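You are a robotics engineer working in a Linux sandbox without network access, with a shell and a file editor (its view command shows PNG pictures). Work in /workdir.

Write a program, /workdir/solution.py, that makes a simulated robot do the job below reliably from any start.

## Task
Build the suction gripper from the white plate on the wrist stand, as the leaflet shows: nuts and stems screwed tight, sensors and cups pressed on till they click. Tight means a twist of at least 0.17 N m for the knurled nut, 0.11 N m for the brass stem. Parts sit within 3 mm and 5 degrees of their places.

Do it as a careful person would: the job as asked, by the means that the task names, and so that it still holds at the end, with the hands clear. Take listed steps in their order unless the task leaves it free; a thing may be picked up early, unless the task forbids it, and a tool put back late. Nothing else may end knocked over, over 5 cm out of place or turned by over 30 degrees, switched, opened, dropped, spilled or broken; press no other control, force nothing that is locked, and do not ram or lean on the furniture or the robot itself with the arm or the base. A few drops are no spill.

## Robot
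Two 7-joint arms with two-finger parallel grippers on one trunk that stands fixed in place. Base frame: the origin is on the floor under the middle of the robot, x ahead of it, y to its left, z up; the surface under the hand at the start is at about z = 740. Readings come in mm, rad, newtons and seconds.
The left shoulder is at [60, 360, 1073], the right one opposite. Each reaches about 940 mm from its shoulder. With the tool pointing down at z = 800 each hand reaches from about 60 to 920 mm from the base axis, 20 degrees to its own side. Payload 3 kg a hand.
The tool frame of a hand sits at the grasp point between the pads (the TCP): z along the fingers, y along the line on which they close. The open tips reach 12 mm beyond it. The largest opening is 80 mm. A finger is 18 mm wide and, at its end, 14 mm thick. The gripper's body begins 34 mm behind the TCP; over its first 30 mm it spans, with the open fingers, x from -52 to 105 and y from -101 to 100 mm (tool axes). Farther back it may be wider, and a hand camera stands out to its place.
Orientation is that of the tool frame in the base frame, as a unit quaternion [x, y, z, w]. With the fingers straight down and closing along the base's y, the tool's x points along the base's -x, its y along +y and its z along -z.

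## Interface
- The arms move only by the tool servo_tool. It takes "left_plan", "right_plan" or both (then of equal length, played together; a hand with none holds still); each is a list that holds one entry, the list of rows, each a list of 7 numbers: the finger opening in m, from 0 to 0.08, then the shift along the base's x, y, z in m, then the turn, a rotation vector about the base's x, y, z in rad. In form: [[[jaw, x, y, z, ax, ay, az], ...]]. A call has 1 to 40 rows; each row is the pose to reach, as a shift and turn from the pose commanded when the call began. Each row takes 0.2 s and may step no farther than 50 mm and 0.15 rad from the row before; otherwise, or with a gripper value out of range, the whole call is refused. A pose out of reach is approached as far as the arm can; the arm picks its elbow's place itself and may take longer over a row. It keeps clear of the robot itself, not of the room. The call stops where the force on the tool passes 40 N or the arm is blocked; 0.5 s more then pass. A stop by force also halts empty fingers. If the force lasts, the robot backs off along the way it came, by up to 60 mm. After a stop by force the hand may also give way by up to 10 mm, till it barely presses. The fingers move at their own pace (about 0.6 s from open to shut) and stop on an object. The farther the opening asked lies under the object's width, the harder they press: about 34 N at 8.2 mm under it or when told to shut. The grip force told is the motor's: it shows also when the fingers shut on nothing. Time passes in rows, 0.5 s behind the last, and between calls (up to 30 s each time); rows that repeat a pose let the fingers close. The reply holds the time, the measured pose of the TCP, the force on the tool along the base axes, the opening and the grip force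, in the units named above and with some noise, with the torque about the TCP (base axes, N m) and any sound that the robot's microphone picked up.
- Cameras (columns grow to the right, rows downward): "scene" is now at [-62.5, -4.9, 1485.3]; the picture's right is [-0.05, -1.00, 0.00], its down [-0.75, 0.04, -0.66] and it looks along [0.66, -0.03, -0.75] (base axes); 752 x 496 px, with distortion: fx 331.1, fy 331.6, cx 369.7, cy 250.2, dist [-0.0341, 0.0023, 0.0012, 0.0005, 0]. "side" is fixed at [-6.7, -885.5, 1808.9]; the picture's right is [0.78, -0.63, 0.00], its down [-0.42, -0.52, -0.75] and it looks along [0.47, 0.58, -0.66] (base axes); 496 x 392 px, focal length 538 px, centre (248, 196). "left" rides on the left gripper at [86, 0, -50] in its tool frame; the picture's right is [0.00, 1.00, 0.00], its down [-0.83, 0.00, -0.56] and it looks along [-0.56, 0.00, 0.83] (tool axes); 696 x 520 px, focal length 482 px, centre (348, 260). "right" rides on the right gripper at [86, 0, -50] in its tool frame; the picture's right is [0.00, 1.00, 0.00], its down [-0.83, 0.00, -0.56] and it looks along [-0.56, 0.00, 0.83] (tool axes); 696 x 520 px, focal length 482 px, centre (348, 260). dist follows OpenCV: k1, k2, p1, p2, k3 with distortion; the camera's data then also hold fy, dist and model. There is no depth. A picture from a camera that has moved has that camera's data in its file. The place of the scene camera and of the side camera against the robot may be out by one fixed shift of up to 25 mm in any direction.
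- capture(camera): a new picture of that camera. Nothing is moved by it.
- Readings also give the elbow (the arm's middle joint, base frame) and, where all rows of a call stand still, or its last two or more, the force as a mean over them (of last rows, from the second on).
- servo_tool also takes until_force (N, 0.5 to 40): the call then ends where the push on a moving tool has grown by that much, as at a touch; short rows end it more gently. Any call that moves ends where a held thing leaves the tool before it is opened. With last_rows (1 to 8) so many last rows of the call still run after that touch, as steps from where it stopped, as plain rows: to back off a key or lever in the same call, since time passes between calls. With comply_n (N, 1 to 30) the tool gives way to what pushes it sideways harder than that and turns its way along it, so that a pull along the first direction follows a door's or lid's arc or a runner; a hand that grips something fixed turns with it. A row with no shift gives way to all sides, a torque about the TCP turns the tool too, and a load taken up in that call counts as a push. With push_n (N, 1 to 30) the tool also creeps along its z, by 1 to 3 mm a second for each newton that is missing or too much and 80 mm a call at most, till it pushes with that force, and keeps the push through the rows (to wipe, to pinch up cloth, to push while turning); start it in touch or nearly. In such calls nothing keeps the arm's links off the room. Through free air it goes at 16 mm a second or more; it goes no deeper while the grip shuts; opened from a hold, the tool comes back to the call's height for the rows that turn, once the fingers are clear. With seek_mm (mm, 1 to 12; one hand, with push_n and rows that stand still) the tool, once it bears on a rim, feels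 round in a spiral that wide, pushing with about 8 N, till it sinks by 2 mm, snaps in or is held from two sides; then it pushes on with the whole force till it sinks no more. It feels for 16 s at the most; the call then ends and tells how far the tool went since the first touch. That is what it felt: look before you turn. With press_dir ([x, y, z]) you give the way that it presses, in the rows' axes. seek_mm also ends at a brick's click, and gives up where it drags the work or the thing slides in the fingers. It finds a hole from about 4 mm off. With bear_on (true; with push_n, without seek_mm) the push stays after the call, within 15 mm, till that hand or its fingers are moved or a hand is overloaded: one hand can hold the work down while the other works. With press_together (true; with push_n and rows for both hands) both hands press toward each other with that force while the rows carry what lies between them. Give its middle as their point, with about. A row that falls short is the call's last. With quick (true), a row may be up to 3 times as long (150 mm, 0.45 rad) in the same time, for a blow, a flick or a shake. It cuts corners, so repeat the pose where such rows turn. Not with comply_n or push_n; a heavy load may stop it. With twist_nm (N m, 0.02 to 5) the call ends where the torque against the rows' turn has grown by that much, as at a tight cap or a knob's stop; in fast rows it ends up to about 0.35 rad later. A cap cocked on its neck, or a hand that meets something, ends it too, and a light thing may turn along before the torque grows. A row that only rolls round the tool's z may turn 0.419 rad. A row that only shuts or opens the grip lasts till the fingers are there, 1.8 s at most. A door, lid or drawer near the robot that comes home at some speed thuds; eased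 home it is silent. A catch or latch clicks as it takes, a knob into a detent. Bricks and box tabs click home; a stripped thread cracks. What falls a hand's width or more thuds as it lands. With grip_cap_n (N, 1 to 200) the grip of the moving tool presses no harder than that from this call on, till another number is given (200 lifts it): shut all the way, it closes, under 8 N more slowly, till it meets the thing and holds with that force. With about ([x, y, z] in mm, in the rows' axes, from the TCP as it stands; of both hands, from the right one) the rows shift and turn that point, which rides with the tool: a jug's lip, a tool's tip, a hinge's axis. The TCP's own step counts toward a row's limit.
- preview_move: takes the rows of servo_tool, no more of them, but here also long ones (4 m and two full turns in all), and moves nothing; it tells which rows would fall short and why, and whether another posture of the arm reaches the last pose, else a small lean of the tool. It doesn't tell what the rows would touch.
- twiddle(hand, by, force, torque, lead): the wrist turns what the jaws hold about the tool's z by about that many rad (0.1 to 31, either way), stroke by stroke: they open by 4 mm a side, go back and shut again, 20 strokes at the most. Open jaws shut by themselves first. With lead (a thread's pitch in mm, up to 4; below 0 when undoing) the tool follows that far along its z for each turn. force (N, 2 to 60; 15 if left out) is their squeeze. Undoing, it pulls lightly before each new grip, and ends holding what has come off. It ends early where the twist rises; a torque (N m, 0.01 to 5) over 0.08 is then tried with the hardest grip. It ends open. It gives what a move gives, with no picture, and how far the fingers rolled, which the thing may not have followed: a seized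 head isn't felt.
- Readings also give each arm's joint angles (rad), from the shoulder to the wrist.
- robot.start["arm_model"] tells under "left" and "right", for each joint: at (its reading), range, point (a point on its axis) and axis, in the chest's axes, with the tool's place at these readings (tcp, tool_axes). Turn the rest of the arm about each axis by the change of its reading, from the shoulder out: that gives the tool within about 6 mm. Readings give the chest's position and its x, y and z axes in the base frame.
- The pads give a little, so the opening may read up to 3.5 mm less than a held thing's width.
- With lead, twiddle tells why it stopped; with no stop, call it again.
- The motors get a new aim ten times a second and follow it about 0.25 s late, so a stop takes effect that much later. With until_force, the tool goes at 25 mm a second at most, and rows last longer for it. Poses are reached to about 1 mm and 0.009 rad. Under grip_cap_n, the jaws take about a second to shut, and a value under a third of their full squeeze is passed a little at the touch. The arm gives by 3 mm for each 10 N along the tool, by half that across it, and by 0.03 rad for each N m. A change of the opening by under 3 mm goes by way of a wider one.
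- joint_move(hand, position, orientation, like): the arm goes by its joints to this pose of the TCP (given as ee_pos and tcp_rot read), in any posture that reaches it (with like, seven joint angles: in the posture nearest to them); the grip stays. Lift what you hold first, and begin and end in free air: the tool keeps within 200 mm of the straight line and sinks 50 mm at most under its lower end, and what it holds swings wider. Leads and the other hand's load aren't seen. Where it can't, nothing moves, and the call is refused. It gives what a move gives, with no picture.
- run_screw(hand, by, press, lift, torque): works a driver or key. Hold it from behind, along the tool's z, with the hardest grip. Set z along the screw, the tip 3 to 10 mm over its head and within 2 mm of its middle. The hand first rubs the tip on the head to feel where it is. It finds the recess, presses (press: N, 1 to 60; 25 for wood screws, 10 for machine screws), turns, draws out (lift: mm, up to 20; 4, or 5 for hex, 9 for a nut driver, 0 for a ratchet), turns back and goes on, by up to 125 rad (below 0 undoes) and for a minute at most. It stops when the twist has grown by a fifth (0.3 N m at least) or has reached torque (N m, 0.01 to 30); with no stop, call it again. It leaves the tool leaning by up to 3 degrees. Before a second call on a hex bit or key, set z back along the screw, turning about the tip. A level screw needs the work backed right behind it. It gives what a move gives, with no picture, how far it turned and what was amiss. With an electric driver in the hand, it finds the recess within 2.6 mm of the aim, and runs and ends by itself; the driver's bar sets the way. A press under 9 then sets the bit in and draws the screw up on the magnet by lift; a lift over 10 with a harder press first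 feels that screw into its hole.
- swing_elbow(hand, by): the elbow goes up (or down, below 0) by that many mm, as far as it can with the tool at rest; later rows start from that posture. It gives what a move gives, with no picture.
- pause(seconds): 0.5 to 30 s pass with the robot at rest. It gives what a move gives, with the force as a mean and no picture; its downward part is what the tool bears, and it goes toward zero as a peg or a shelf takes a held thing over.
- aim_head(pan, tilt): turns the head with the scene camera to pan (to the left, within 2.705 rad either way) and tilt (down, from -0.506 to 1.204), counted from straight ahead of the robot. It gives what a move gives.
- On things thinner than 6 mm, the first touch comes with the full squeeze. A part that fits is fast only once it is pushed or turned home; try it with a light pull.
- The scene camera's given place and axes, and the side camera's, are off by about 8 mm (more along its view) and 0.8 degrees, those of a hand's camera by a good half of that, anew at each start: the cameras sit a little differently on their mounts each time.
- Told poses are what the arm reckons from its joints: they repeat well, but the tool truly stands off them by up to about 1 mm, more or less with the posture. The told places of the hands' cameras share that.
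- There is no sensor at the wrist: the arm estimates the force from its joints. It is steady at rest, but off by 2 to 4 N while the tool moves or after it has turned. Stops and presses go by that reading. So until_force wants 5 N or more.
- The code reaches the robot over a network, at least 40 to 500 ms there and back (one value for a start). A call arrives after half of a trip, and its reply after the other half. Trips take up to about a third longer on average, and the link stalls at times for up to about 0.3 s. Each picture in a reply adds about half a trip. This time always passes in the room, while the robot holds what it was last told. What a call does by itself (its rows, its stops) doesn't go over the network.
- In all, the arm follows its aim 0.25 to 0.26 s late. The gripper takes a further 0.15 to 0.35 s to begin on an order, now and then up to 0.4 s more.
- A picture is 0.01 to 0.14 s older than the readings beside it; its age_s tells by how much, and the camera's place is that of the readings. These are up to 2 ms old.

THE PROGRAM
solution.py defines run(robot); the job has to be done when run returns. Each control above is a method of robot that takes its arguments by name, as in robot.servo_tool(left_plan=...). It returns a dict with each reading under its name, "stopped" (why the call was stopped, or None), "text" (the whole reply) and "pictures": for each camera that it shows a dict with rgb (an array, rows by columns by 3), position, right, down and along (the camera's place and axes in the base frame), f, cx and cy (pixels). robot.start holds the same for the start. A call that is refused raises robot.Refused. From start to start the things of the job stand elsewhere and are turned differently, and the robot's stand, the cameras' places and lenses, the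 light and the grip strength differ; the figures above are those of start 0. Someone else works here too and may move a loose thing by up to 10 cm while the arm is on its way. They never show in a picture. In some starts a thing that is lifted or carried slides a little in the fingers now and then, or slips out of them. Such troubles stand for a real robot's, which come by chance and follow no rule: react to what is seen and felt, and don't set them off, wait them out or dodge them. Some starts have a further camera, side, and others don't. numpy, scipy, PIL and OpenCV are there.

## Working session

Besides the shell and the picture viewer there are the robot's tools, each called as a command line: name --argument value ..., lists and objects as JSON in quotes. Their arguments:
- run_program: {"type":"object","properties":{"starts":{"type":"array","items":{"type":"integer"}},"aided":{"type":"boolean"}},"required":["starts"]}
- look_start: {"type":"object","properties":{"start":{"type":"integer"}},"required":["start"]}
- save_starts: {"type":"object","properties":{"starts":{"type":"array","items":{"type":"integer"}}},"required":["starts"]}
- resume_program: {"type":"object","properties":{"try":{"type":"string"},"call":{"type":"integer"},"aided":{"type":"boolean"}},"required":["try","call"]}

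Start 0 reads:
time: 0.0
left_ee_pos: [497.4, 134.0, 1036.3]
left_tcp_rot: [0.0, 1.0, 0.0, 0.0]
left_wrist_force: [0.0, 0.0, 0.0]
left_ft_torque: [0.0, 0.0, 0.0]
left_opening: 80.1
left_grasp_force: 0.1
left_joint angles: [0.387, -0.124, 0.089, 2.309, 0.014, 0.956, 0.468]
left_elbow: [96.0, 337.2, 1397.1]
right_ee_pos: [507.0, -214.5, 1109.8]
right_tcp_rot: [-0.001, 1.0, 0.0, 0.001]
right_wrist_force: [0.0, 0.0, 0.0]
right_ft_torque: [0.0, 0.0, 0.0]
right_opening: 80.1
right_grasp_force: 0.0
right_joint angles: [0.168, -0.264, 0.136, 2.257, 0.038, 1.147, 0.283]
right_elbow: [55.0, -350.0, 1399.0]
chest position: [0.1, 0.0, 1073.1]
chest axes: [[1.0, 0.0, 0.0], [0.0, 1.0, 0.0], [0.0, 0.0, 1.0]]
head pan, tilt: [-0.049, 0.85]
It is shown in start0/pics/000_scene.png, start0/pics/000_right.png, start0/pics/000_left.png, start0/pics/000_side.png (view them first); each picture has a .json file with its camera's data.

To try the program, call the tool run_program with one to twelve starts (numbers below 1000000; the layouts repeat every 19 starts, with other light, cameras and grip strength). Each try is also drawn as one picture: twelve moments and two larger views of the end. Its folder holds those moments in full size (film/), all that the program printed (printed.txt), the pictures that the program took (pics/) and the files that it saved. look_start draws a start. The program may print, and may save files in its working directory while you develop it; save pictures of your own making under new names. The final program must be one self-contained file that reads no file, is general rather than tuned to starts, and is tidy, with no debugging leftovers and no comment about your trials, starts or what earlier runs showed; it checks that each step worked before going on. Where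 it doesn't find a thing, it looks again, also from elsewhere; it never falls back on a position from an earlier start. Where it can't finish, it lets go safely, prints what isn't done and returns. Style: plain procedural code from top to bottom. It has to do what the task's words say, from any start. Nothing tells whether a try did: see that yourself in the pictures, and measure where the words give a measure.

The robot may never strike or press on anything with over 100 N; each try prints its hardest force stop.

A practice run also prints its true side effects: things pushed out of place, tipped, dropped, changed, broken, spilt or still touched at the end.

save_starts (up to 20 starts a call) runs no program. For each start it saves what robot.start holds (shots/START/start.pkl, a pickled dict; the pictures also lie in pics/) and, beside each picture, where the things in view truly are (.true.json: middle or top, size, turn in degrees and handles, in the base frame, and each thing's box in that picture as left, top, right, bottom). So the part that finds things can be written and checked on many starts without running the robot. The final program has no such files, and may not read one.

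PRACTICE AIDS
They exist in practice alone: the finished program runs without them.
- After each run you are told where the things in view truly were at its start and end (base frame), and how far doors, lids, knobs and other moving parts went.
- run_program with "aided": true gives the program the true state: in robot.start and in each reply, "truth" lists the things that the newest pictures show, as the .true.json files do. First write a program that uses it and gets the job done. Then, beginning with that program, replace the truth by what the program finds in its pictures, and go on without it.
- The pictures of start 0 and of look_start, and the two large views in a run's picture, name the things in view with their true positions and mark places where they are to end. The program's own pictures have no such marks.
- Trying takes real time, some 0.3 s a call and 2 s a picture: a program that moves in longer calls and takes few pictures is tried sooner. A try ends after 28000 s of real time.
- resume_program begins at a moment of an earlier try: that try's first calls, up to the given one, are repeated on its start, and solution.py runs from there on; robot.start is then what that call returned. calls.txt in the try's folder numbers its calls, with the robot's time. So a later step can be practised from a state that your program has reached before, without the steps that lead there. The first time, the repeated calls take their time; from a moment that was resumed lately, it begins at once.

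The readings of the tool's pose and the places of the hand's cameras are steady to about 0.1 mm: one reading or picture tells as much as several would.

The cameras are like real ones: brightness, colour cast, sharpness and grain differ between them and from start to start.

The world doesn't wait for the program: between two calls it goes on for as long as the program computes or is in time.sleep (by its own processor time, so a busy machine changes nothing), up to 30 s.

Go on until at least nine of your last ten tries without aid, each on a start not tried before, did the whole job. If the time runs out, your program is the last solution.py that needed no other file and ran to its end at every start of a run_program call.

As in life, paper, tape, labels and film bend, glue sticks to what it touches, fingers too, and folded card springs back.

```bash
cd /workdir; ls -laR . | head -50; for f in start0/pics/*.json; do echo $f; cat $f; echo; done; nproc; free -g
```

```text
.:
total 16
drwxr-xr-x  4 agent agent 4096 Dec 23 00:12 .
drwxr-xr-x 22 root  root  4096 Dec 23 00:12 ..
drwxr-xr-x  2 agent agent 4096 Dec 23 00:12 pics
drwxr-xr-x  3 agent agent 4096 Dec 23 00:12 start0

./pics:
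total 8
drwxr-xr-x 2 agent agent 4096 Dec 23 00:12 .
drwxr-xr-x 4 agent agent 4096 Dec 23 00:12 ..

./start0:
total 12
drwxr-xr-x 3 agent agent 4096 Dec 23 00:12 .
drwxr-xr-x 4 agent agent 4096 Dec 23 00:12 ..
drwxr-xr-x 2 agent agent 4096 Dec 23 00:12 pics

./start0/pics:
total 1804
drwxr-xr-x 2 agent agent   4096 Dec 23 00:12 .
drwxr-xr-x 3 agent agent   4096 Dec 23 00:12 ..
-rw-r--r-- 1 agent agent    193 Jan  1  1970 000_left.json
-rw-r--r-- 1 agent agent 412900 Jan  1  1970 000_left.png
-rw-r--r-- 1 agent agent    195 Jan  1  1970 000_right.json
-rw-r--r-- 1 agent agent 510219 Jan  1  1970 000_right.png
-rw-r--r-- 1 agent agent    272 Jan  1  1970 000_scene.json
-rw-r--r-- 1 agent agent 561129 Jan  1  1970 000_scene.png
-rw-r--r-- 1 agent agent    193 Jan  1  1970 000_side.json
-rw-r--r-- 1 agent agent 335024 Jan  1  1970 000_side.png
start0/pics/000_left.json
{"position": [410.5, 133.9, 1086.0], "right": [0.0012, 1.0, -0.0004], "down": [0.8264, -0.0008, 0.563], "along": [0.563, -0.0009, -0.8264], "f": 481.8, "cx": 348.0, "cy": 260.0, "age_s": 0.047}
start0/pics/000_right.json
{"position": [421.3, -214.0, 1160.1], "right": [0.0003, 1.0, -0.0007], "down": [0.8258, 0.0002, 0.5639], "along": [0.5639, -0.0008, -0.8258], "f": 481.8, "cx": 348.0, "cy": 260.0, "age_s": 0.047}
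start0/pics/000_scene.json
{"position": [-62.5, -4.9, 1485.3], "right": [-0.0481, -0.9988, 0.0], "down": [-0.75, 0.0361, -0.6604], "along": [0.6597, -0.0318, -0.7509], "f": 331.1, "cx": 369.7, "cy": 250.2, "fy": 331.6, "dist": [-0.0341, 0.0023, 0.0012, 0.0005, 0], "model": "radial", "age_s": 0.052}
start0/pics/000_side.json
{"position": [-6.7, -885.5, 1808.9], "right": [0.7766, -0.63, 0.0], "down": [-0.4177, -0.515, -0.7486], "along": [0.4716, 0.5813, -0.6631], "f": 538.5, "cx": 248.0, "cy": 196.0, "age_s": 0.033}
2
               total        used        free      shared  buff/cache   available
Mem:               3           0           3           0           0           3
Swap:              0           0           0
```

View /workdir/start0/pics/000_scene.png

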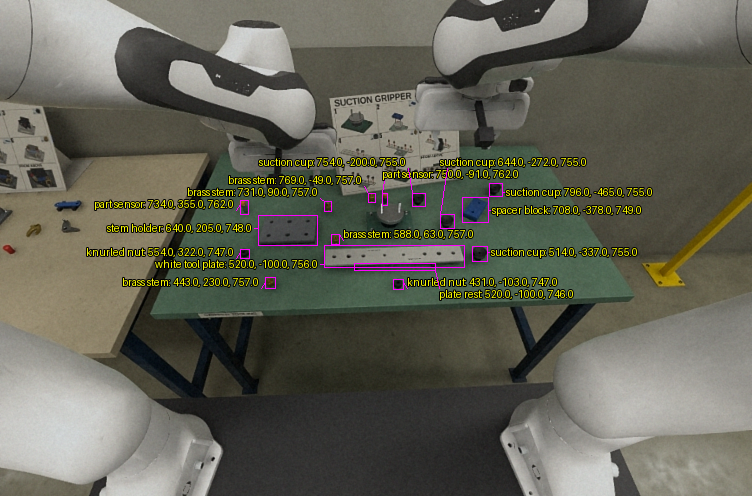

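View /workdir/start0/pics/000_right.png

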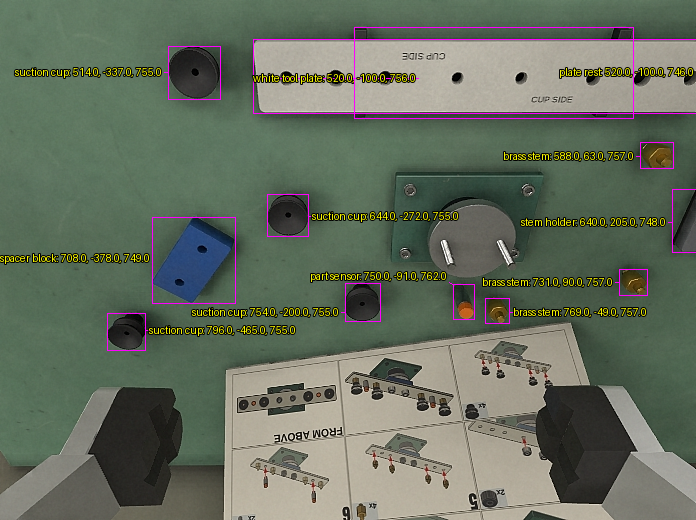

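View /workdir/start0/pics/000_left.png

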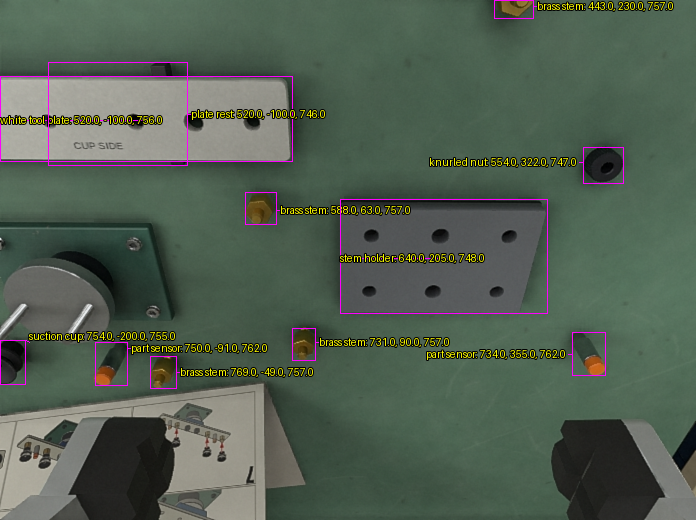

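View /workdir/start0/pics/000_side.png

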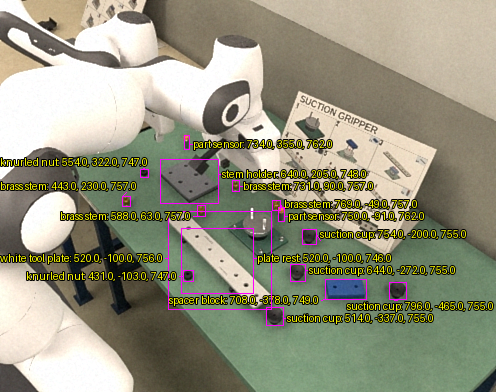

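save_starts --starts '[0,1,2,3,4,5,6,7,8]'

```text
shots/0: start.pkl, pics/000_scene.true.json, pics/000_right.true.json, pics/000_left.true.json, pics/000_side.true.json
shots/1: start.pkl, pics/000_scene.true.json, pics/000_right.true.json, pics/000_left.true.json, pics/000_side.true.json
shots/2: start.pkl, pics/000_scene.true.json, pics/000_right.true.json, pics/000_left.true.json, pics/000_side.true.json
shots/3: start.pkl, pics/000_scene.true.json, pics/000_right.true.json, pics/000_left.true.json, pics/000_side.true.json
shots/4: start.pkl, pics/000_scene.true.json, pics/000_right.true.json, pics/000_left.true.json, pics/000_side.true.json
shots/5: start.pkl, pics/000_scene.true.json, pics/000_right.true.json, pics/000_left.true.json, pics/000_side.true.json
shots/6: start.pkl, pics/000_scene.true.json, pics/000_right.true.json, pics/000_left.true.json, pics/000_side.true.json
shots/7: start.pkl, pics/000_scene.true.json, pics/000_right.true.json, pics/000_left.true.json, pics/000_side.true.json
shots/8: start.pkl, pics/000_scene.true.json, pics/000_right.true.json, pics/000_left.true.json, pics/000_side.true.json
```

save_starts --starts '[9,10,11,12,13,14,15,16,17,18,19,20,38]'

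```text
shots/9: start.pkl, pics/000_scene.true.json, pics/000_right.true.json, pics/000_left.true.json, pics/000_side.true.json
shots/10: start.pkl, pics/000_scene.true.json, pics/000_right.true.json, pics/000_left.true.json, pics/000_side.true.json
shots/11: start.pkl, pics/000_scene.true.json, pics/000_right.true.json, pics/000_left.true.json, pics/000_side.true.json
shots/12: start.pkl, pics/000_scene.true.json, pics/000_right.true.json, pics/000_left.true.json, pics/000_side.true.json
shots/13: start.pkl, pics/000_scene.true.json, pics/000_right.true.json, pics/000_left.true.json, pics/000_side.true.json
shots/14: start.pkl, pics/000_scene.true.json, pics/000_right.true.json, pics/000_left.true.json, pics/000_side.true.json
shots/15: start.pkl, pics/000_scene.true.json, pics/000_right.true.json, pics/000_left.true.json, pics/000_side.true.json
shots/16: start.pkl, pics/000_scene.true.json, pics/000_right.true.json, pics/000_left.true.json, pics/000_side.true.json
shots/17: start.pkl, pics/000_scene.true.json, pics/000_right.true.json, pics/000_left.true.json, pics/000_side.true.json
shots/18: start.pkl, pics/000_scene.true.json, pics/000_right.true.json, pics/000_left.true.json, pics/000_side.true.json
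shots/19: start.pkl, pics/000_scene.true.json, pics/000_right.true.json, pics/000_left.true.json, pics/000_side.true.json
shots/20: start.pkl, pics/000_scene.true.json, pics/000_right.true.json, pics/000_left.true.json, pics/000_side.true.json
shots/38: start.pkl, pics/000_scene.true.json, pics/000_right.true.json, pics/000_left.true.json, pics/000_side.true.json
```

```bash
cd /workdir; cat shots/0/pics/000_scene.true.json; python3 -c "
import pickle
d=pickle.load(open('shots/0/start.pkl','rb'))
for k,v in d.items():
    if k=='pictures': print({c:list(p) for c,p in v.items()})
    else: print(k,v)
"; python3 -V; pip list 2>/dev/null
```

```text
{"time_s": 0.0, "things": [{"name": "spacer block", "centre": [708.0, -378.0, 749.0], "size": [90.0, 48.0, 18.0], "yaw": -37.0, "tilt": 0, "foot_top_z": [740.0, 758.0], "box": [462, 197, 488, 222]}, {"name": "white tool plate", "centre": [520.0, -100.0, 756.0], "size": [380.0, 56.0, 8.0], "yaw": -90.0, "tilt": 0, "foot_top_z": [752.0, 760.0], "box": [324, 245, 464, 267]}, {"name": "knurled nut", "centre": [554.0, 322.0, 747.0], "size": [23.0, 23.0, 14.0], "yaw": 35.0, "tilt": 0, "foot_top_z": [740.0, 754.0], "box": [240, 249, 249, 258]}, {"name": "knurled nut", "centre": [431.0, -103.0, 747.0], "size": [23.0, 23.0, 14.0], "yaw": 70.0, "tilt": 0, "foot_top_z": [740.0, 754.0], "box": [393, 279, 403, 289]}, {"name": "brass stem", "centre": [588.0, 63.0, 757.0], "size": [22.0, 19.0, 34.0], "yaw": 93.0, "tilt": 0, "foot_top_z": [740.0, 774.0], "box": [331, 234, 339, 244]}, {"name": "brass stem", "centre": [731.0, 90.0, 757.0], "size": [22.0, 19.0, 34.0], "yaw": -7.0, "tilt": 0, "foot_top_z": [740.0, 774.0], "box": [324, 201, 331, 211]}, {"name": "brass stem", "centre": [443.0, 230.0, 757.0], "size": [22.0, 19.0, 34.0], "yaw": 15.0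, "tilt": 0, "foot_top_z": [740.0, 774.0], "box": [265, 277, 275, 288]}, {"name": "brass stem", "centre": [769.0, -49.0, 757.0], "size": [22.0, 19.0, 34.0], "yaw": -20.0, "tilt": 0, "foot_top_z": [740.0, 774.0], "box": [368, 193, 375, 202]}, {"name": "part sensor", "centre": [750.0, -91.0, 762.0], "size": [16.0, 16.0, 45.0], "yaw": -29.0, "tilt": 0, "foot_top_z": [740.0, 785.0], "box": [382, 193, 387, 205]}, {"name": "part sensor", "centre": [734.0, 355.0, 762.0], "size": [16.0, 16.0, 45.0], "yaw": -154.0, "tilt": 0, "foot_top_z": [740.0, 785.0], "box": [240, 200, 248, 214]}, {"name": "suction cup", "centre": [644.0, -272.0, 755.0], "size": [38.0, 36.0, 30.0], "yaw": -127.0, "tilt": 0, "foot_top_z": [740.0, 770.0], "box": [440, 214, 454, 228]}, {"name": "suction cup", "centre": [514.0, -337.0, 755.0], "size": [38.0, 36.0, 30.0], "yaw": 83.0, "tilt": 0, "foot_top_z": [740.0, 770.0], "box": [472, 246, 487, 261]}, {"name": "suction cup", "centre": [754.0, -200.0, 755.0], "size": [38.0, 36.0, 30.0], "yaw": -4.0, "tilt": 0, "foot_top_z": [740.0, 770.0], "box": [412, 193, 425, 206]}, {"name": "suction cup", "centre": [796.0, -465.0, 755.0], "size": [38.0, 36.0, 30.0], "yaw": -170.0, "tilt": 0, "foot_top_z": [740.0, 770.0], "box": [489, 183, 502, 196]}, {"name": "stem holder", "centre": [640.0, 205.0, 748.0], "size": [160.0, 104.0, 17.0], "yaw": -90.0, "tilt": 0, "foot_top_z": [740.0, 757.0], "box": [258, 215, 317, 245]}, {"name": "plate rest", "centre": [520.0, -100.0, 746.0], "size": [220.0, 70.0, 12.0], "yaw": -90.0, "tilt": 0, "foot_top_z": [740.0, 752.0], "box": [354, 263, 435, 270]}]}stopped None
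text time: 0.0
left_ee_pos: [497.4, 134.0, 1036.3]
left_tcp_rot: [0.0, 1.0, 0.0, 0.0]
left_wrist_force: [0.0, 0.0, 0.0]
left_ft_torque: [0.0, 0.0, 0.0]
left_opening: 80.1
left_grasp_force: 0.1
left_joint angles: [0.387, -0.124, 0.089, 2.309, 0.014, 0.956, 0.468]
left_elbow: [96.0, 337.2, 1397.1]
right_ee_pos: [507.0, -214.5, 1109.8]
right_tcp_rot: [-0.001, 1.0, 0.0, 0.001]
right_wrist_force: [0.0, 0.0, 0.0]
right_ft_torque: [0.0, 0.0, 0.0]
right_opening: 80.1
right_grasp_force: 0.0
right_joint angles: [0.168, -0.264, 0.136, 2.257, 0.038, 1.147, 0.283]
right_elbow: [55.0, -350.0, 1399.0]
chest position: [0.1, 0.0, 1073.1]
chest axes: [[1.0, 0.0, 0.0], [0.0, 1.0, 0.0], [0.0, 0.0, 1.0]]
head pan, tilt: [-0.049, 0.85]
time 0.0
left_ee_pos [497.4, 134.0, 1036.3]
left_tcp_rot [0.0, 1.0, 0.0, 0.0]
left_wrist_force [0.0, 0.0, 0.0]
left_ft_torque [0.0, 0.0, 0.0]
left_opening 80.1
left_grasp_force 0.1
left_joint angles [0.387, -0.124, 0.089, 2.309, 0.014, 0.956, 0.468]
left_elbow [96.0, 337.2, 1397.1]
right_ee_pos [507.0, -214.5, 1109.8]
right_tcp_rot [-0.001, 1.0, 0.0, 0.001]
right_wrist_force [0.0, 0.0, 0.0]
right_ft_torque [0.0, 0.0, 0.0]
right_opening 80.1
right_grasp_force 0.0
right_joint angles [0.168, -0.264, 0.136, 2.257, 0.038, 1.147, 0.283]
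right_elbow [55.0, -350.0, 1399.0]
chest position [0.1, 0.0, 1073.1]
chest axes [[1.0, 0.0, 0.0], [0.0, 1.0, 0.0], [0.0, 0.0, 1.0]]
head pan, tilt [-0.049, 0.85]
{'scene': ['position', 'right', 'down', 'along', 'f', 'cx', 'cy', 'fy', 'dist', 'model', 'age_s', 'rgb'], 'right': ['position', 'right', 'down', 'along', 'f', 'cx', 'cy', 'age_s', 'rgb'], 'left': ['position', 'right', 'down', 'along', 'f', 'cx', 'cy', 'age_s', 'rgb'], 'side': ['position', 'right', 'down', 'along', 'f', 'cx', 'cy', 'age_s', 'rgb']}
arm_model {'left': {'at': [0.38676, -0.12462, 0.08866, 2.30837, 0.01344, 0.95714, 0.46705], 'range': [[-2.86234, 2.86234], [-1.72788, 1.72788], [-2.86234, 2.86234], [0.10472, 3.03687], [-2.86234, 2.86234], [-0.57596, 3.12414], [-3.64774, 2.07694]], 'point': [[60.0, 360.0, 0.0], [60.0, 360.0, 0.0], [23.6, 374.8, 313.6], [96.4, 337.3, 323.8], [418.6, 173.5, 170.1], [418.6, 173.5, 170.1], [497.2, 133.9, 63.1]], 'axis': [[0.0, 0.0, -1.0], [0.3773, 0.9261, 0.0], [0.1151, -0.0469, -0.9923], [0.4572, 0.8893, 0.011], [-0.73, 0.3682, 0.5757], [0.4504, 0.8929, 0.0], [-0.0002, 0.0001, 1.0]], 'slides': [False, False, False, False, False, False, False], 'tcp': [497.2, 133.9, -36.9], 'tool_axes': [[-1.0, 0.0001, -0.0002], [0.0001, 1.0, -0.0001], [0.0002, -0.0001, -1.0]]}, 'right': {'at': [0.16773, -0.26424, 0.13631, 2.25654, 0.03822, 1.14616, 0.28274], 'range': [[-2.86234, 2.86234], [-1.72788, 1.72788], [-2.86234, 2.86234], [0.10472, 3.03687], [-2.86234, 2.86234], [-0.57596, 3.12414], [-3.64774, 2.07694]], 'point': [[60.0, -360.0, 0.0], [60.0, -360.0, 0.0], [-21.4, -373.8, 305.0], [54.6, -349.5, 326.4], [422.3, -239.1, 243.7], [422.3, -239.1, 243.7], [506.9, -214.5, 136.8]], 'axis': [[0.0, 0.0, 1.0], [-0.167, 0.986, 0.0], [-0.2574, -0.0436, 0.9653], [-0.2948, 0.9549, -0.0355], [0.8752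, 0.2549, -0.4111], [-0.2799, 0.96, -0.0006], [0.0011, -0.0003, -1.0]], 'slides': [False, False, False, False, False, False, False], 'tcp': [507.0, -214.5, 36.8], 'tool_axes': [[-1.0, -0.0009, -0.0011], [-0.0009, 1.0, -0.0003], [0.0011, -0.0003, -1.0]]}}
Python 3.13.15
```

View /tmp/m0.png

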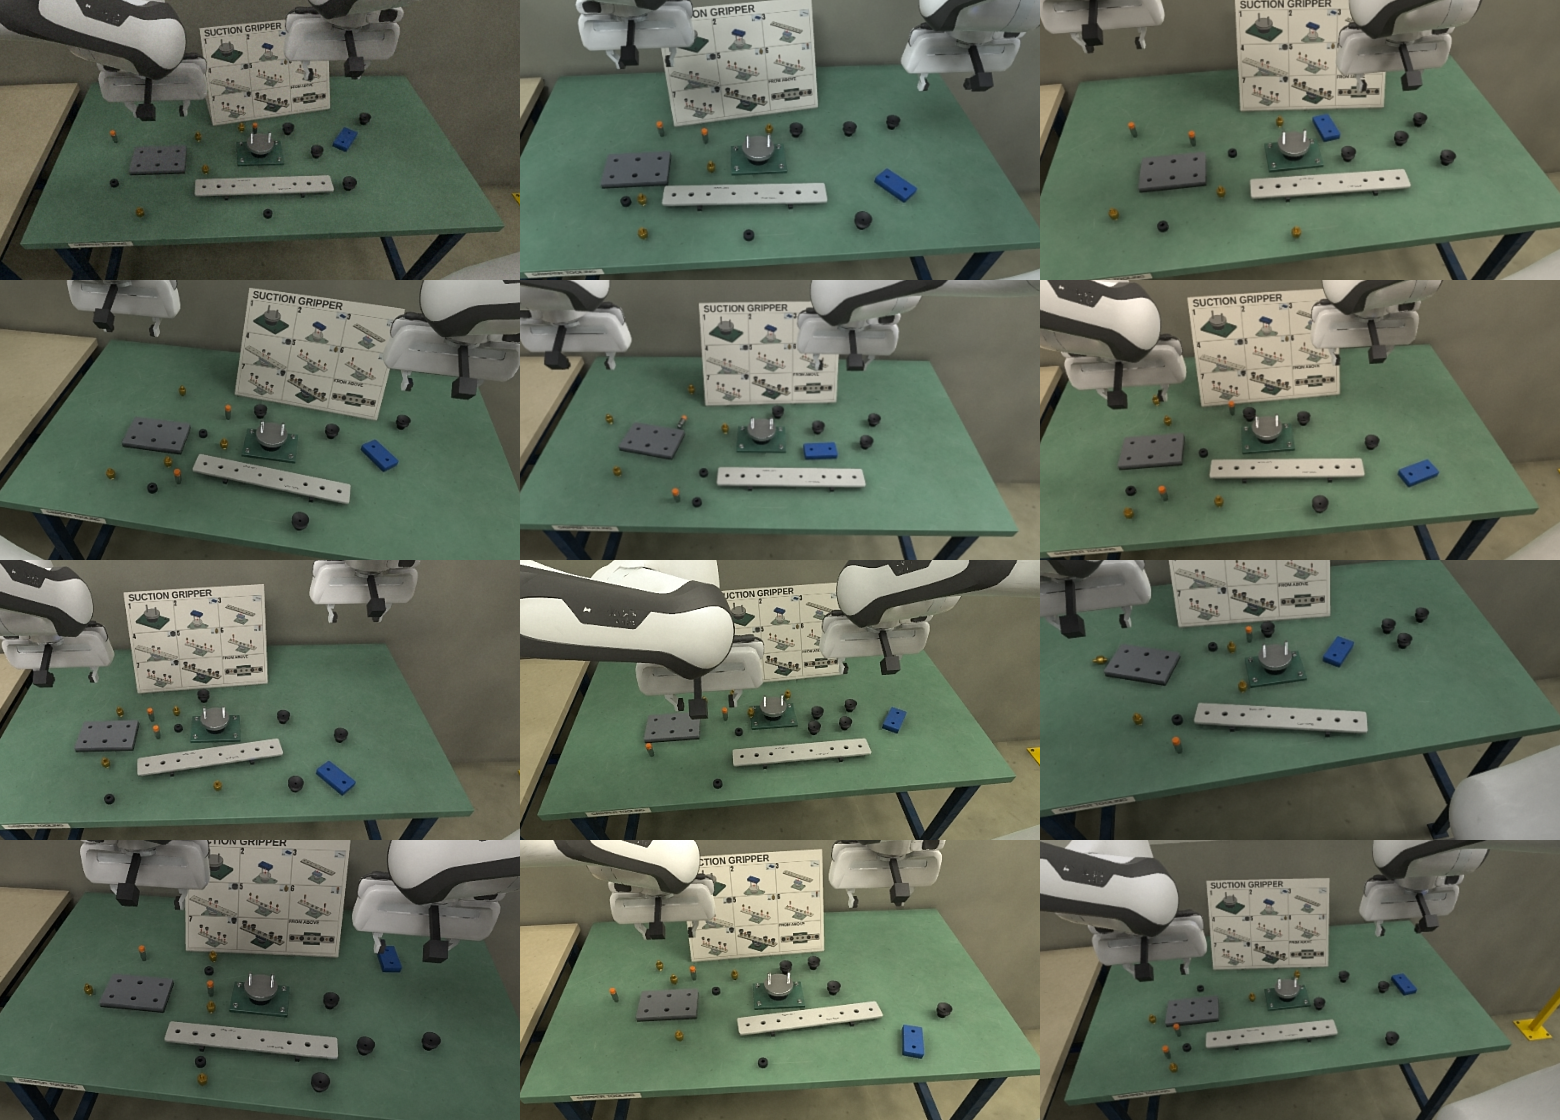

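```bash
mkdir -p /workdir/dev; cd /workdir; cat > dev/lib0.py <<'EOF'
import numpy as np, cv2, pickle
from scipy.spatial.transform import Rotation as Rot
S = {}
DOWN = Rot.from_quat([0, 1, 0, 0])
def ori(yaw=0, pitch=0, roll=0):
    return Rot.from_euler('z', yaw, degrees=True) * Rot.from_euler('y', -pitch, degrees=True) * Rot.from_euler('x', roll, degrees=True)* DOWN
def init(robot):
    S['robot'] = robot; S['r'] = robot.start
    S['jaw'] = {h: min(80, robot.start[h + '_opening']) for h in ('left', 'right')}
def pos(h): return np.array(S['r'][h + '_ee_pos'], float)
def rot(h): return Rot.from_quat(S['r'][h + '_tcp_rot'])
def show(h, tag=''):
    r = S['r']
    extra = [l for l in r['text'].split('\n') if not l.startswith(('left_', 'right_', 'chest', 'head', 'time'))]
    print(tag, 't', r['time'], h, r[h + '_ee_pos'], np.round((rot(h) * DOWN.inv()).as_euler('xyz', degrees=True), 2), 'F', r[h + '_wrist_force'], 'T', r[h + '_ft_torque'], 'open', r[h + '_opening'], r[h + '_grasp_force'], 'q', r[h+'_joint angles'], 'stop', r['stopped'], extra, list(r.get('pictures', {})))
def move(h, p=None, R=None, jaw=None, step=40, hold=0, **kw):
    if jaw is not None: S['jaw'][h] = jaw
    d = np.zeros(3) if p is None else np.array(p, float) - pos(h)
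    w = np.zeros(3) if R is None else (R * rot(h).inv()).as_rotvec()
    n = int(max(1, np.ceil(np.linalg.norm(d) / step), np.ceil(np.linalg.norm(w) / 0.14)))
    rows = [[S['jaw'][h] / 1000, *(d * k / n / 1000), *(w * k / n)] for k in list(range(1, n + 1)) + [n] * hold]
    rows = [[float(v) for v in r] for r in rows]
    S['r'] = S['robot'].servo_tool(**{h + '_plan': [rows]}, **kw)
    show(h, 'move')
    return S['r']
def snap(c, name):
    r = S['robot'].capture(camera=c)
    S['r'] = r
    pickle.dump(r, open(name + '.pkl', 'wb'))
    cv2.imwrite(name + '.png', r['pictures'][c]['rgb'][..., ::-1])
    return r
def look(h, target, R, dist):
    along = R.apply([-0.563, 0, 0.826]); off = R.apply([86, 0, -50])
    move(h, np.array(target) - along * dist - off, R)
EOF
cat dev/lib0.py > solution.py; cat >> solution.py <<'EOF'
def run(robot):
    init(robot)
    print(robot.start.get('truth'))
    move('left', [450, 400, 1050])
    R = ori(0, 35)
    look('right', [890, -130, 880], R, 330); snap('right', 'leaf_all')
    for i, z in enumerate([990, 900, 820]):
        for j, y in enumerate([0, -120, -240]):
            R = ori(0, [35,30,18][i])
            look('right', [870+ (z-800)*0.3, y, z], R, 200); snap('right', f'leaf_{i}{j}')
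    move('right', [600, -100, 950], ori())
    snap('right', 'stand0')
    move('right', [680, -100, 880], ori())
    snap('right', 'stand1')
    move('right', [520, -100, 950], ori())
    snap('right', 'plate0')
    move('right', [520, -200, 820], ori())
    snap('right', 'plate1')
    print(S['r']['text'])
EOF
```

```text
(no output)
```

run_program --starts '[0]' --aided true

```text
start 0: the program crashed; ended at 4 s after 3 calls; force stops 0; side effects: none; picture: runs/003_start0/film.png
truly, at the start (base frame, mm): spacer block middle [708.0, -378.0, 749.0], turned -37.0 degrees; white tool plate middle [520.0, -100.0, 756.0], turned -90.0 degrees; knurled nut middle [554.0, 322.0, 747.0], turned 35.0 degrees; knurled nut middle [431.0, -103.0, 747.0], turned 70.0 degrees; brass stem middle [588.0, 63.0, 757.0], turned 93.0 degrees; brass stem middle [731.0, 90.0, 757.0], turned -7.0 degrees; brass stem middle [443.0, 230.0, 757.0], turned 15.0 degrees; brass stem middle [769.0, -49.0, 757.0], turned -20.0 degrees; part sensor middle [750.0, -91.0, 762.0], turned -29.0 degrees; part sensor middle [734.0, 355.0, 762.0], turned -154.0 degrees; suction cup middle [644.0, -272.0, 755.0], turned -127.0 degrees; suction cup middle [514.0, -337.0, 755.0], turned 83.0 degrees; suction cup middle [754.0, -200.0, 755.0], turned -4.0 degrees; suction cup middle [796.0, -465.0, 755.0], turned -170.0 degrees; stem holder middle [640.0, 205.0, 748.0], turned -90.0 degrees; plate rest middle [520.0, -100.0, 746.0], turned -90.0 degrees
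truly, at the end (base frame, mm): spacer block middle [708.0, -378.0, 749.0], turned -37.0 degrees; white tool plate middle [520.0, -100.0, 756.0], turned -90.0 degrees; knurled nut middle [554.0, 322.0, 747.0], turned 35.0 degrees; knurled nut middle [431.0, -103.0, 747.0], turned 70.0 degrees; brass stem middle [588.0, 63.0, 757.0], turned 93.0 degrees; brass stem middle [731.0, 90.0, 757.0], turned -7.0 degrees; brass stem middle [443.0, 230.0, 757.0], turned 15.0 degrees; brass stem middle [769.0, -49.0, 757.0], turned -20.0 degrees; part sensor middle [750.0, -91.0, 762.0], turned -29.0 degrees; part sensor middle [734.0, 355.0, 762.0], turned -154.0 degrees; suction cup middle [644.0, -272.0, 755.0], turned -127.0 degrees; suction cup middle [514.0, -337.0, 755.0], turned 83.0 degrees; suction cup middle [754.0, -200.0, 755.0], turned -4.0 degrees; suction cup middle [796.0, -465.0, 755.0], turned -170.0 degrees; leaflet middle [932.0, -144.0, 873.0], turned -79.0 degrees; plate rest middle [520.0, -100.0, 746.0], turned -90.0 degrees
ze': [16.0, 16.0, 45.0], 'yaw': -29.0, 'tilt': 0, 'foot_top_z': [740.0, 785.0]}, {'name': 'part sensor', 'centre': [734.0, 355.0, 762.0], 'size': [16.0, 16.0, 45.0], 'yaw': -154.0, 'tilt': 0, 'foot_top_z': [740.0, 785.0]}, {'name': 'suction cup', 'centre': [644.0, -272.0, 755.0], 'size': [38.0, 36.0, 30.0], 'yaw': -127.0, 'tilt': 0, 'foot_top_z': [740.0, 770.0]}, {'name': 'suction cup', 'centre': [514.0, -337.0, 755.0], 'size': [38.0, 36.0, 30.0], 'yaw': 83.0, 'tilt': 0, 'foot_top_z': [740.0, 770.0]}, {'name': 'suction cup', 'centre': [754.0, -200.0, 755.0], 'size': [38.0, 36.0, 30.0], 'yaw': -4.0, 'tilt': 0, 'foot_top_z': [740.0, 770.0]}, {'name': 'suction cup', 'centre': [796.0, -465.0, 755.0], 'size': [38.0, 36.0, 30.0], 'yaw': -170.0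, 'tilt': 0, 'foot_top_z': [740.0, 770.0]}, {'name': 'stem holder', 'centre': [640.0, 205.0, 748.0], 'size': [160.0, 104.0, 17.0], 'yaw': -90.0, 'tilt': 0, 'foot_top_z': [740.0, 757.0]}, {'name': 'plate rest', 'centre': [520.0, -100.0, 746.0], 'size': [220.0, 70.0, 12.0], 'yaw': -90.0, 'tilt': 0, 'foot_top_z': [740.0, 752.0]}]
move t 2.0 left [449.4, 399.7, 1050.2] [-0.23 -0.11 -0.11] F [0.3, -0.7, 3.0] T [0.04, 0.0, -0.01] open 80.1 0.0 q [0.131, -0.468, -0.225, 2.592, -0.115, 1.011, -0.01] stop None ["left joints allow a turn about the tool's z of: [4.363, -2.967]"] []
move t 4.1 right [680.7, -129.7, 1005.3] [  0.08 -34.66  -0.27] F [-0.9, 2.8, 1.8] T [0.08, 0.15, -0.24] open 80.1 0.1 q [0.237, 0.25, 0.093, 2.096, -0.777, 0.295, 1.018] stop None ["right joints allow a turn about the tool's z of: [2.443, -4.887]"] []
Traceback (most recent call last):
  File "solution.py", line 44, in run
    look('right', [870+ (z-800)*0.3, y, z], R, 200); snap('right', f'leaf_{i}{j}')
    ~~~~^^^^^^^^^^^^^^^^^^^^^^^^^^^^^^^^^^^^^^^^^^^
  File "solution.py", line 34, in look
    move(h, np.array(target) - along * dist - off, R)
    ~~~~^^^^^^^^^^^^^^^^^^^^^^^^^^^^^^^^^^^^^^^^^^^^^
  File "solution.py", line 18, in move
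    d = np.zeros(3) if p is None else np.array(p, float) - pos(h)
                                                           ~~~^^^
  File "solution.py", line 10, in pos
    def pos(h): return np.array(S['r'][h + '_ee_pos'], float)
                                ~~~~~~^^^^^^^^^^^^^^^
KeyError: 'right_ee_pos'
```

```bash
cd /workdir; ls -R runs | head -40; python3 -c "
import pickle,glob
d=pickle.load(open(glob.glob('runs/003_start0/**/leaf_all.pkl',recursive=True)[0],'rb'))
print({k:v for k,v in d.items() if k!='pictures'})"; sed -i "/^    S\['r'\] = r$/d" dev/lib0.py solution.py; sed -i "/print(robot.start.get/d; s/\[890, -130, 880\], R, 330/[932, -144, 873], R, 340/; s/\[990, 900, 820\]/[950, 870, 790]/; s/\[0, -120, -240\]/[-25, -144, -265]/; s/870+ (z-800)\*0.3/900+ (z-800)*0.3-(y+144)*0.19/" solution.py
```

```text
runs:
003_start0

runs/003_start0:
calls.txt
film
film.png
leaf_all.pkl
leaf_all.png
pics
printed.txt
solution.py

runs/003_start0/film:
00_0s.png
01_0s.png
02_0s.png
03_0s.png
04_0s.png
05_0s.png
06_4s.png
07_4s.png
08_4s.png
09_4s.png
10_4s.png
11_4s.png

runs/003_start0/pics:
000_left.json
000_left.png
000_right.json
000_right.png
000_scene.json
000_scene.png
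000_side.json
000_side.png
003_right.json
003_right.png
{'stopped': None, 'text': 'taken', 'taken': '', 'truth': [{'name': 'spacer block', 'centre': [708.0, -378.0, 749.0], 'size': [90.0, 48.0, 18.0], 'yaw': -37.0, 'tilt': 0, 'foot_top_z': [740.0, 758.0]}, {'name': 'white tool plate', 'centre': [520.0, -100.0, 756.0], 'size': [380.0, 56.0, 8.0], 'yaw': -90.0, 'tilt': 0, 'foot_top_z': [752.0, 760.0]}, {'name': 'knurled nut', 'centre': [554.0, 322.0, 747.0], 'size': [23.0, 23.0, 14.0], 'yaw': 35.0, 'tilt': 0, 'foot_top_z': [740.0, 754.0]}, {'name': 'knurled nut', 'centre': [431.0, -103.0, 747.0], 'size': [23.0, 23.0, 14.0], 'yaw': 70.0, 'tilt': 0, 'foot_top_z': [740.0, 754.0]}, {'name': 'brass stem', 'centre': [588.0, 63.0, 757.0], 'size': [22.0, 19.0, 34.0], 'yaw': 93.0, 'tilt': 0, 'foot_top_z': [740.0, 774.0]}, {'name': 'brass stem', 'centre': [731.0, 90.0, 757.0], 'size': [22.0, 19.0, 34.0], 'yaw': -7.0, 'tilt': 0, 'foot_top_z': [740.0, 774.0]}, {'name': 'brass stem', 'centre': [443.0, 230.0, 757.0], 'size': [22.0, 19.0, 34.0], 'yaw': 15.0, 'tilt': 0, 'foot_top_z': [740.0, 774.0]}, {'name': 'brass stem', 'centre': [769.0, -49.0, 757.0], 'size': [22.0, 19.0, 34.0], 'yaw': -20.0, 'tilt': 0, 'foot_top_z': [740.0, 774.0]}, {'name': 'part sensor', 'centre': [750.0, -91.0, 762.0], 'size': [16.0, 16.0, 45.0], 'yaw': -29.0, 'tilt': 0, 'foot_top_z': [740.0, 785.0]}, {'name': 'part sensor', 'centre': [734.0, 355.0, 762.0], 'size': [16.0, 16.0, 45.0], 'yaw': -154.0, 'tilt': 0, 'foot_top_z': [740.0, 785.0]}, {'name': 'suction cup', 'centre': [644.0, -272.0, 755.0], 'size': [38.0, 36.0, 30.0], 'yaw': -127.0, 'tilt': 0, 'foot_top_z': [740.0, 770.0]}, {'name': 'suction cup', 'centre': [514.0, -337.0, 755.0], 'size': [38.0, 36.0, 30.0], 'yaw': 83.0, 'tilt': 0, 'foot_top_z': [740.0, 770.0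]}, {'name': 'suction cup', 'centre': [754.0, -200.0, 755.0], 'size': [38.0, 36.0, 30.0], 'yaw': -4.0, 'tilt': 0, 'foot_top_z': [740.0, 770.0]}, {'name': 'suction cup', 'centre': [796.0, -465.0, 755.0], 'size': [38.0, 36.0, 30.0], 'yaw': -170.0, 'tilt': 0, 'foot_top_z': [740.0, 770.0]}, {'name': 'leaflet', 'centre': [932.0, -144.0, 873.0], 'size': [420.0, 193.0, 265.0], 'yaw': -79.0, 'tilt': 0, 'foot_top_z': [740.0, 1005.0]}, {'name': 'plate rest', 'centre': [520.0, -100.0, 746.0], 'size': [220.0, 70.0, 12.0], 'yaw': -90.0, 'tilt': 0, 'foot_top_z': [740.0, 752.0]}]}
```

run_program --starts '[0]' --aided true

```text
start 0: the program ran to its end; ended at 32 s after 29 calls; force stops 0; side effects: none; picture: runs/004_start0/film.png
truly, at the start (base frame, mm): spacer block middle [708.0, -378.0, 749.0], turned -37.0 degrees; white tool plate middle [520.0, -100.0, 756.0], turned -90.0 degrees; knurled nut middle [554.0, 322.0, 747.0], turned 35.0 degrees; knurled nut middle [431.0, -103.0, 747.0], turned 70.0 degrees; brass stem middle [588.0, 63.0, 757.0], turned 93.0 degrees; brass stem middle [731.0, 90.0, 757.0], turned -7.0 degrees; brass stem middle [443.0, 230.0, 757.0], turned 15.0 degrees; brass stem middle [769.0, -49.0, 757.0], turned -20.0 degrees; part sensor middle [750.0, -91.0, 762.0], turned -29.0 degrees; part sensor middle [734.0, 355.0, 762.0], turned -154.0 degrees; suction cup middle [644.0, -272.0, 755.0], turned -127.0 degrees; suction cup middle [514.0, -337.0, 755.0], turned 83.0 degrees; suction cup middle [754.0, -200.0, 755.0], turned -4.0 degrees; suction cup middle [796.0, -465.0, 755.0], turned -170.0 degrees; stem holder middle [640.0, 205.0, 748.0], turned -90.0 degrees; plate rest middle [520.0, -100.0, 746.0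], turned -90.0 degrees
truly, at the end (base frame, mm): spacer block middle [708.0, -378.0, 749.0], turned -37.0 degrees; white tool plate middle [520.0, -100.0, 756.0], turned -90.0 degrees; knurled nut middle [554.0, 322.0, 747.0], turned 35.0 degrees; knurled nut middle [431.0, -103.0, 747.0], turned 70.0 degrees; brass stem middle [588.0, 63.0, 757.0], turned 93.0 degrees; brass stem middle [731.0, 90.0, 757.0], turned -7.0 degrees; brass stem middle [443.0, 230.0, 757.0], turned 15.0 degrees; brass stem middle [769.0, -49.0, 757.0], turned -20.0 degrees; part sensor middle [750.0, -91.0, 762.0], turned -29.0 degrees; part sensor middle [734.0, 355.0, 762.0], turned -154.0 degrees; suction cup middle [644.0, -272.0, 755.0], turned -127.0 degrees; suction cup middle [514.0, -337.0, 755.0], turned 83.0 degrees; suction cup middle [754.0, -200.0, 755.0], turned -4.0 degrees; suction cup middle [796.0, -465.0, 755.0], turned -170.0 degrees; plate rest middle [520.0, -100.0, 746.0], turned -90.0 degrees; stem holder middle [640.0, 205.0, 748.0], turned -90.0 degrees
9, 0.6, 2.5] T [0.13, -0.12, 0.02] open 80.1 0.0 q [0.319, 0.988, 0.19, 1.096, -0.394, 0.812, 0.644] stop None ["right joints allow a turn about the tool's z of: [1.571, -4.538]"] []
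move t 21.1 right [836.3, -143.1, 891.6] [  0.06 -17.95   0.34] F [-1.9, 1.6, 1.7] T [0.07, -0.13, -0.09] open 80.1 0.0 q [0.138, 0.895, 0.204, 1.276, -0.36, 0.702, 0.478] stop None ["right joints allow a turn about the tool's z of: [2.094, -4.363]"] []
move t 22.9 right [858.5, -264.4, 890.8] [  0.1  -17.95   0.1 ] F [-1.1, 2.1, 2.3] T [-0.16, 0.07, 0.04] open 80.1 0.1 q [-0.058, 0.892, 0.25, 1.299, -0.342, 0.677, 0.305] stop None ["right joints allow a turn about the tool's z of: [2.269, -4.189]"] []
move t 26.3 right [600.7, -101.4, 949.5] [-0.    0.23 -0.46] F [-1.2, 1.0, 2.7] T [0.04, -0.09, -0.07] open 80.1 0.1 q [0.066, 0.319, 0.398, 2.004, -0.161, 0.852, 0.56] stop None ["right joints allow a turn about the tool's z of: [1.571, -4.712]"] []
move t 27.9 right [679.6, -100.5, 881.3] [-0.11 -0.11  0.23] F [-1.9, 0.4, 2.9] T [0.12, -0.17, -0.01] open 80.1 0.0 q [0.089, 0.63, 0.353, 1.712, -0.278, 0.846, 0.56] stop None ["right joints allow a turn about the tool's z of: [2.094, -4.538]"] []
move t 30.0 right [520.2, -100.7, 949.4] [-0.   -0.34  0.11] F [-2.5, 1.7, 2.1] T [-0.01, -0.15, 0.08] open 80.1 0.1 q [0.047, 0.12, 0.468, 2.276, -0.084, 0.756, 0.572] stop None ["right joints allow a turn about the tool's z of: [1.396, -4.887]"] []
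move t 32.0 right [520.5, -199.1, 819.2] [0.   0.11 0.  ] F [-0.9, 1.0, 3.0] T [0.07, 0.02, 0.06] open 80.1 0.0 q [-0.014, 0.33, 0.316, 2.426, -0.251, 0.412, 0.517] stop None ["right joints allow a turn about the tool's z of: [2.443, -4.712]"] []
time: 32.0
left_ee_pos: [449.8, 399.9, 1049.6]
left_tcp_rot: [0.0, 1.0, 0.0, 0.0]
left_wrist_force: [0.5, -0.4, 3.1]
left_ft_torque: [-0.03, -0.02, -0.16]
left_opening: 80.1
left_grasp_force: 0.2
left_joint angles: [0.129, -0.466, -0.222, 2.59, -0.117, 1.011, -0.007]
left_elbow: [-7.0, 387.1, 1392.2]
right_ee_pos: [520.5, -199.1, 819.2]
right_tcp_rot: [0.0, 1.0, 0.0, -0.001]
right_wrist_force: [-0.9, 1.0, 3.0]
right_ft_torque: [0.07, 0.02, 0.06]
right_opening: 80.1
right_grasp_force: 0.0
right_joint angles: [-0.014, 0.33, 0.316, 2.426, -0.251, 0.412, 0.517]
right_elbow: [236.9, -337.0, 1346.1]
right joints allow a turn about the tool's z of: [2.443, -4.712]
chest position: [0.1, 0.1, 1073.1]
chest axes: [[1.0, 0.0, -0.0001], [0.0, 1.0, -0.0001], [0.0001, 0.0001, 1.0]]
head pan, tilt: [-0.049, 0.85]
```

```bash
cd /workdir/runs/004_start0; python3 -c "
import cv2,numpy as np
a=cv2.imread('leaf_all.png')[::-1,::-1]
cv2.imwrite('/tmp/a.png',cv2.resize(a,None,fx=2,fy=2,interpolation=cv2.INTER_CUBIC))
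cv2.imwrite('/tmp/b.png',np.vstack([np.hstack([cv2.imread(f'leaf_{i}{j}.png')[::-1,::-1][60:480,60:640] for j in range(3)]) for i in range(3)]))
cv2.imwrite('/tmp/c.png',np.vstack([np.hstack([cv2.imread(f'{n}{j}.png') for j in range(2)]) for n in ['stand','plate']]))
"
```

```text
(no output)
```

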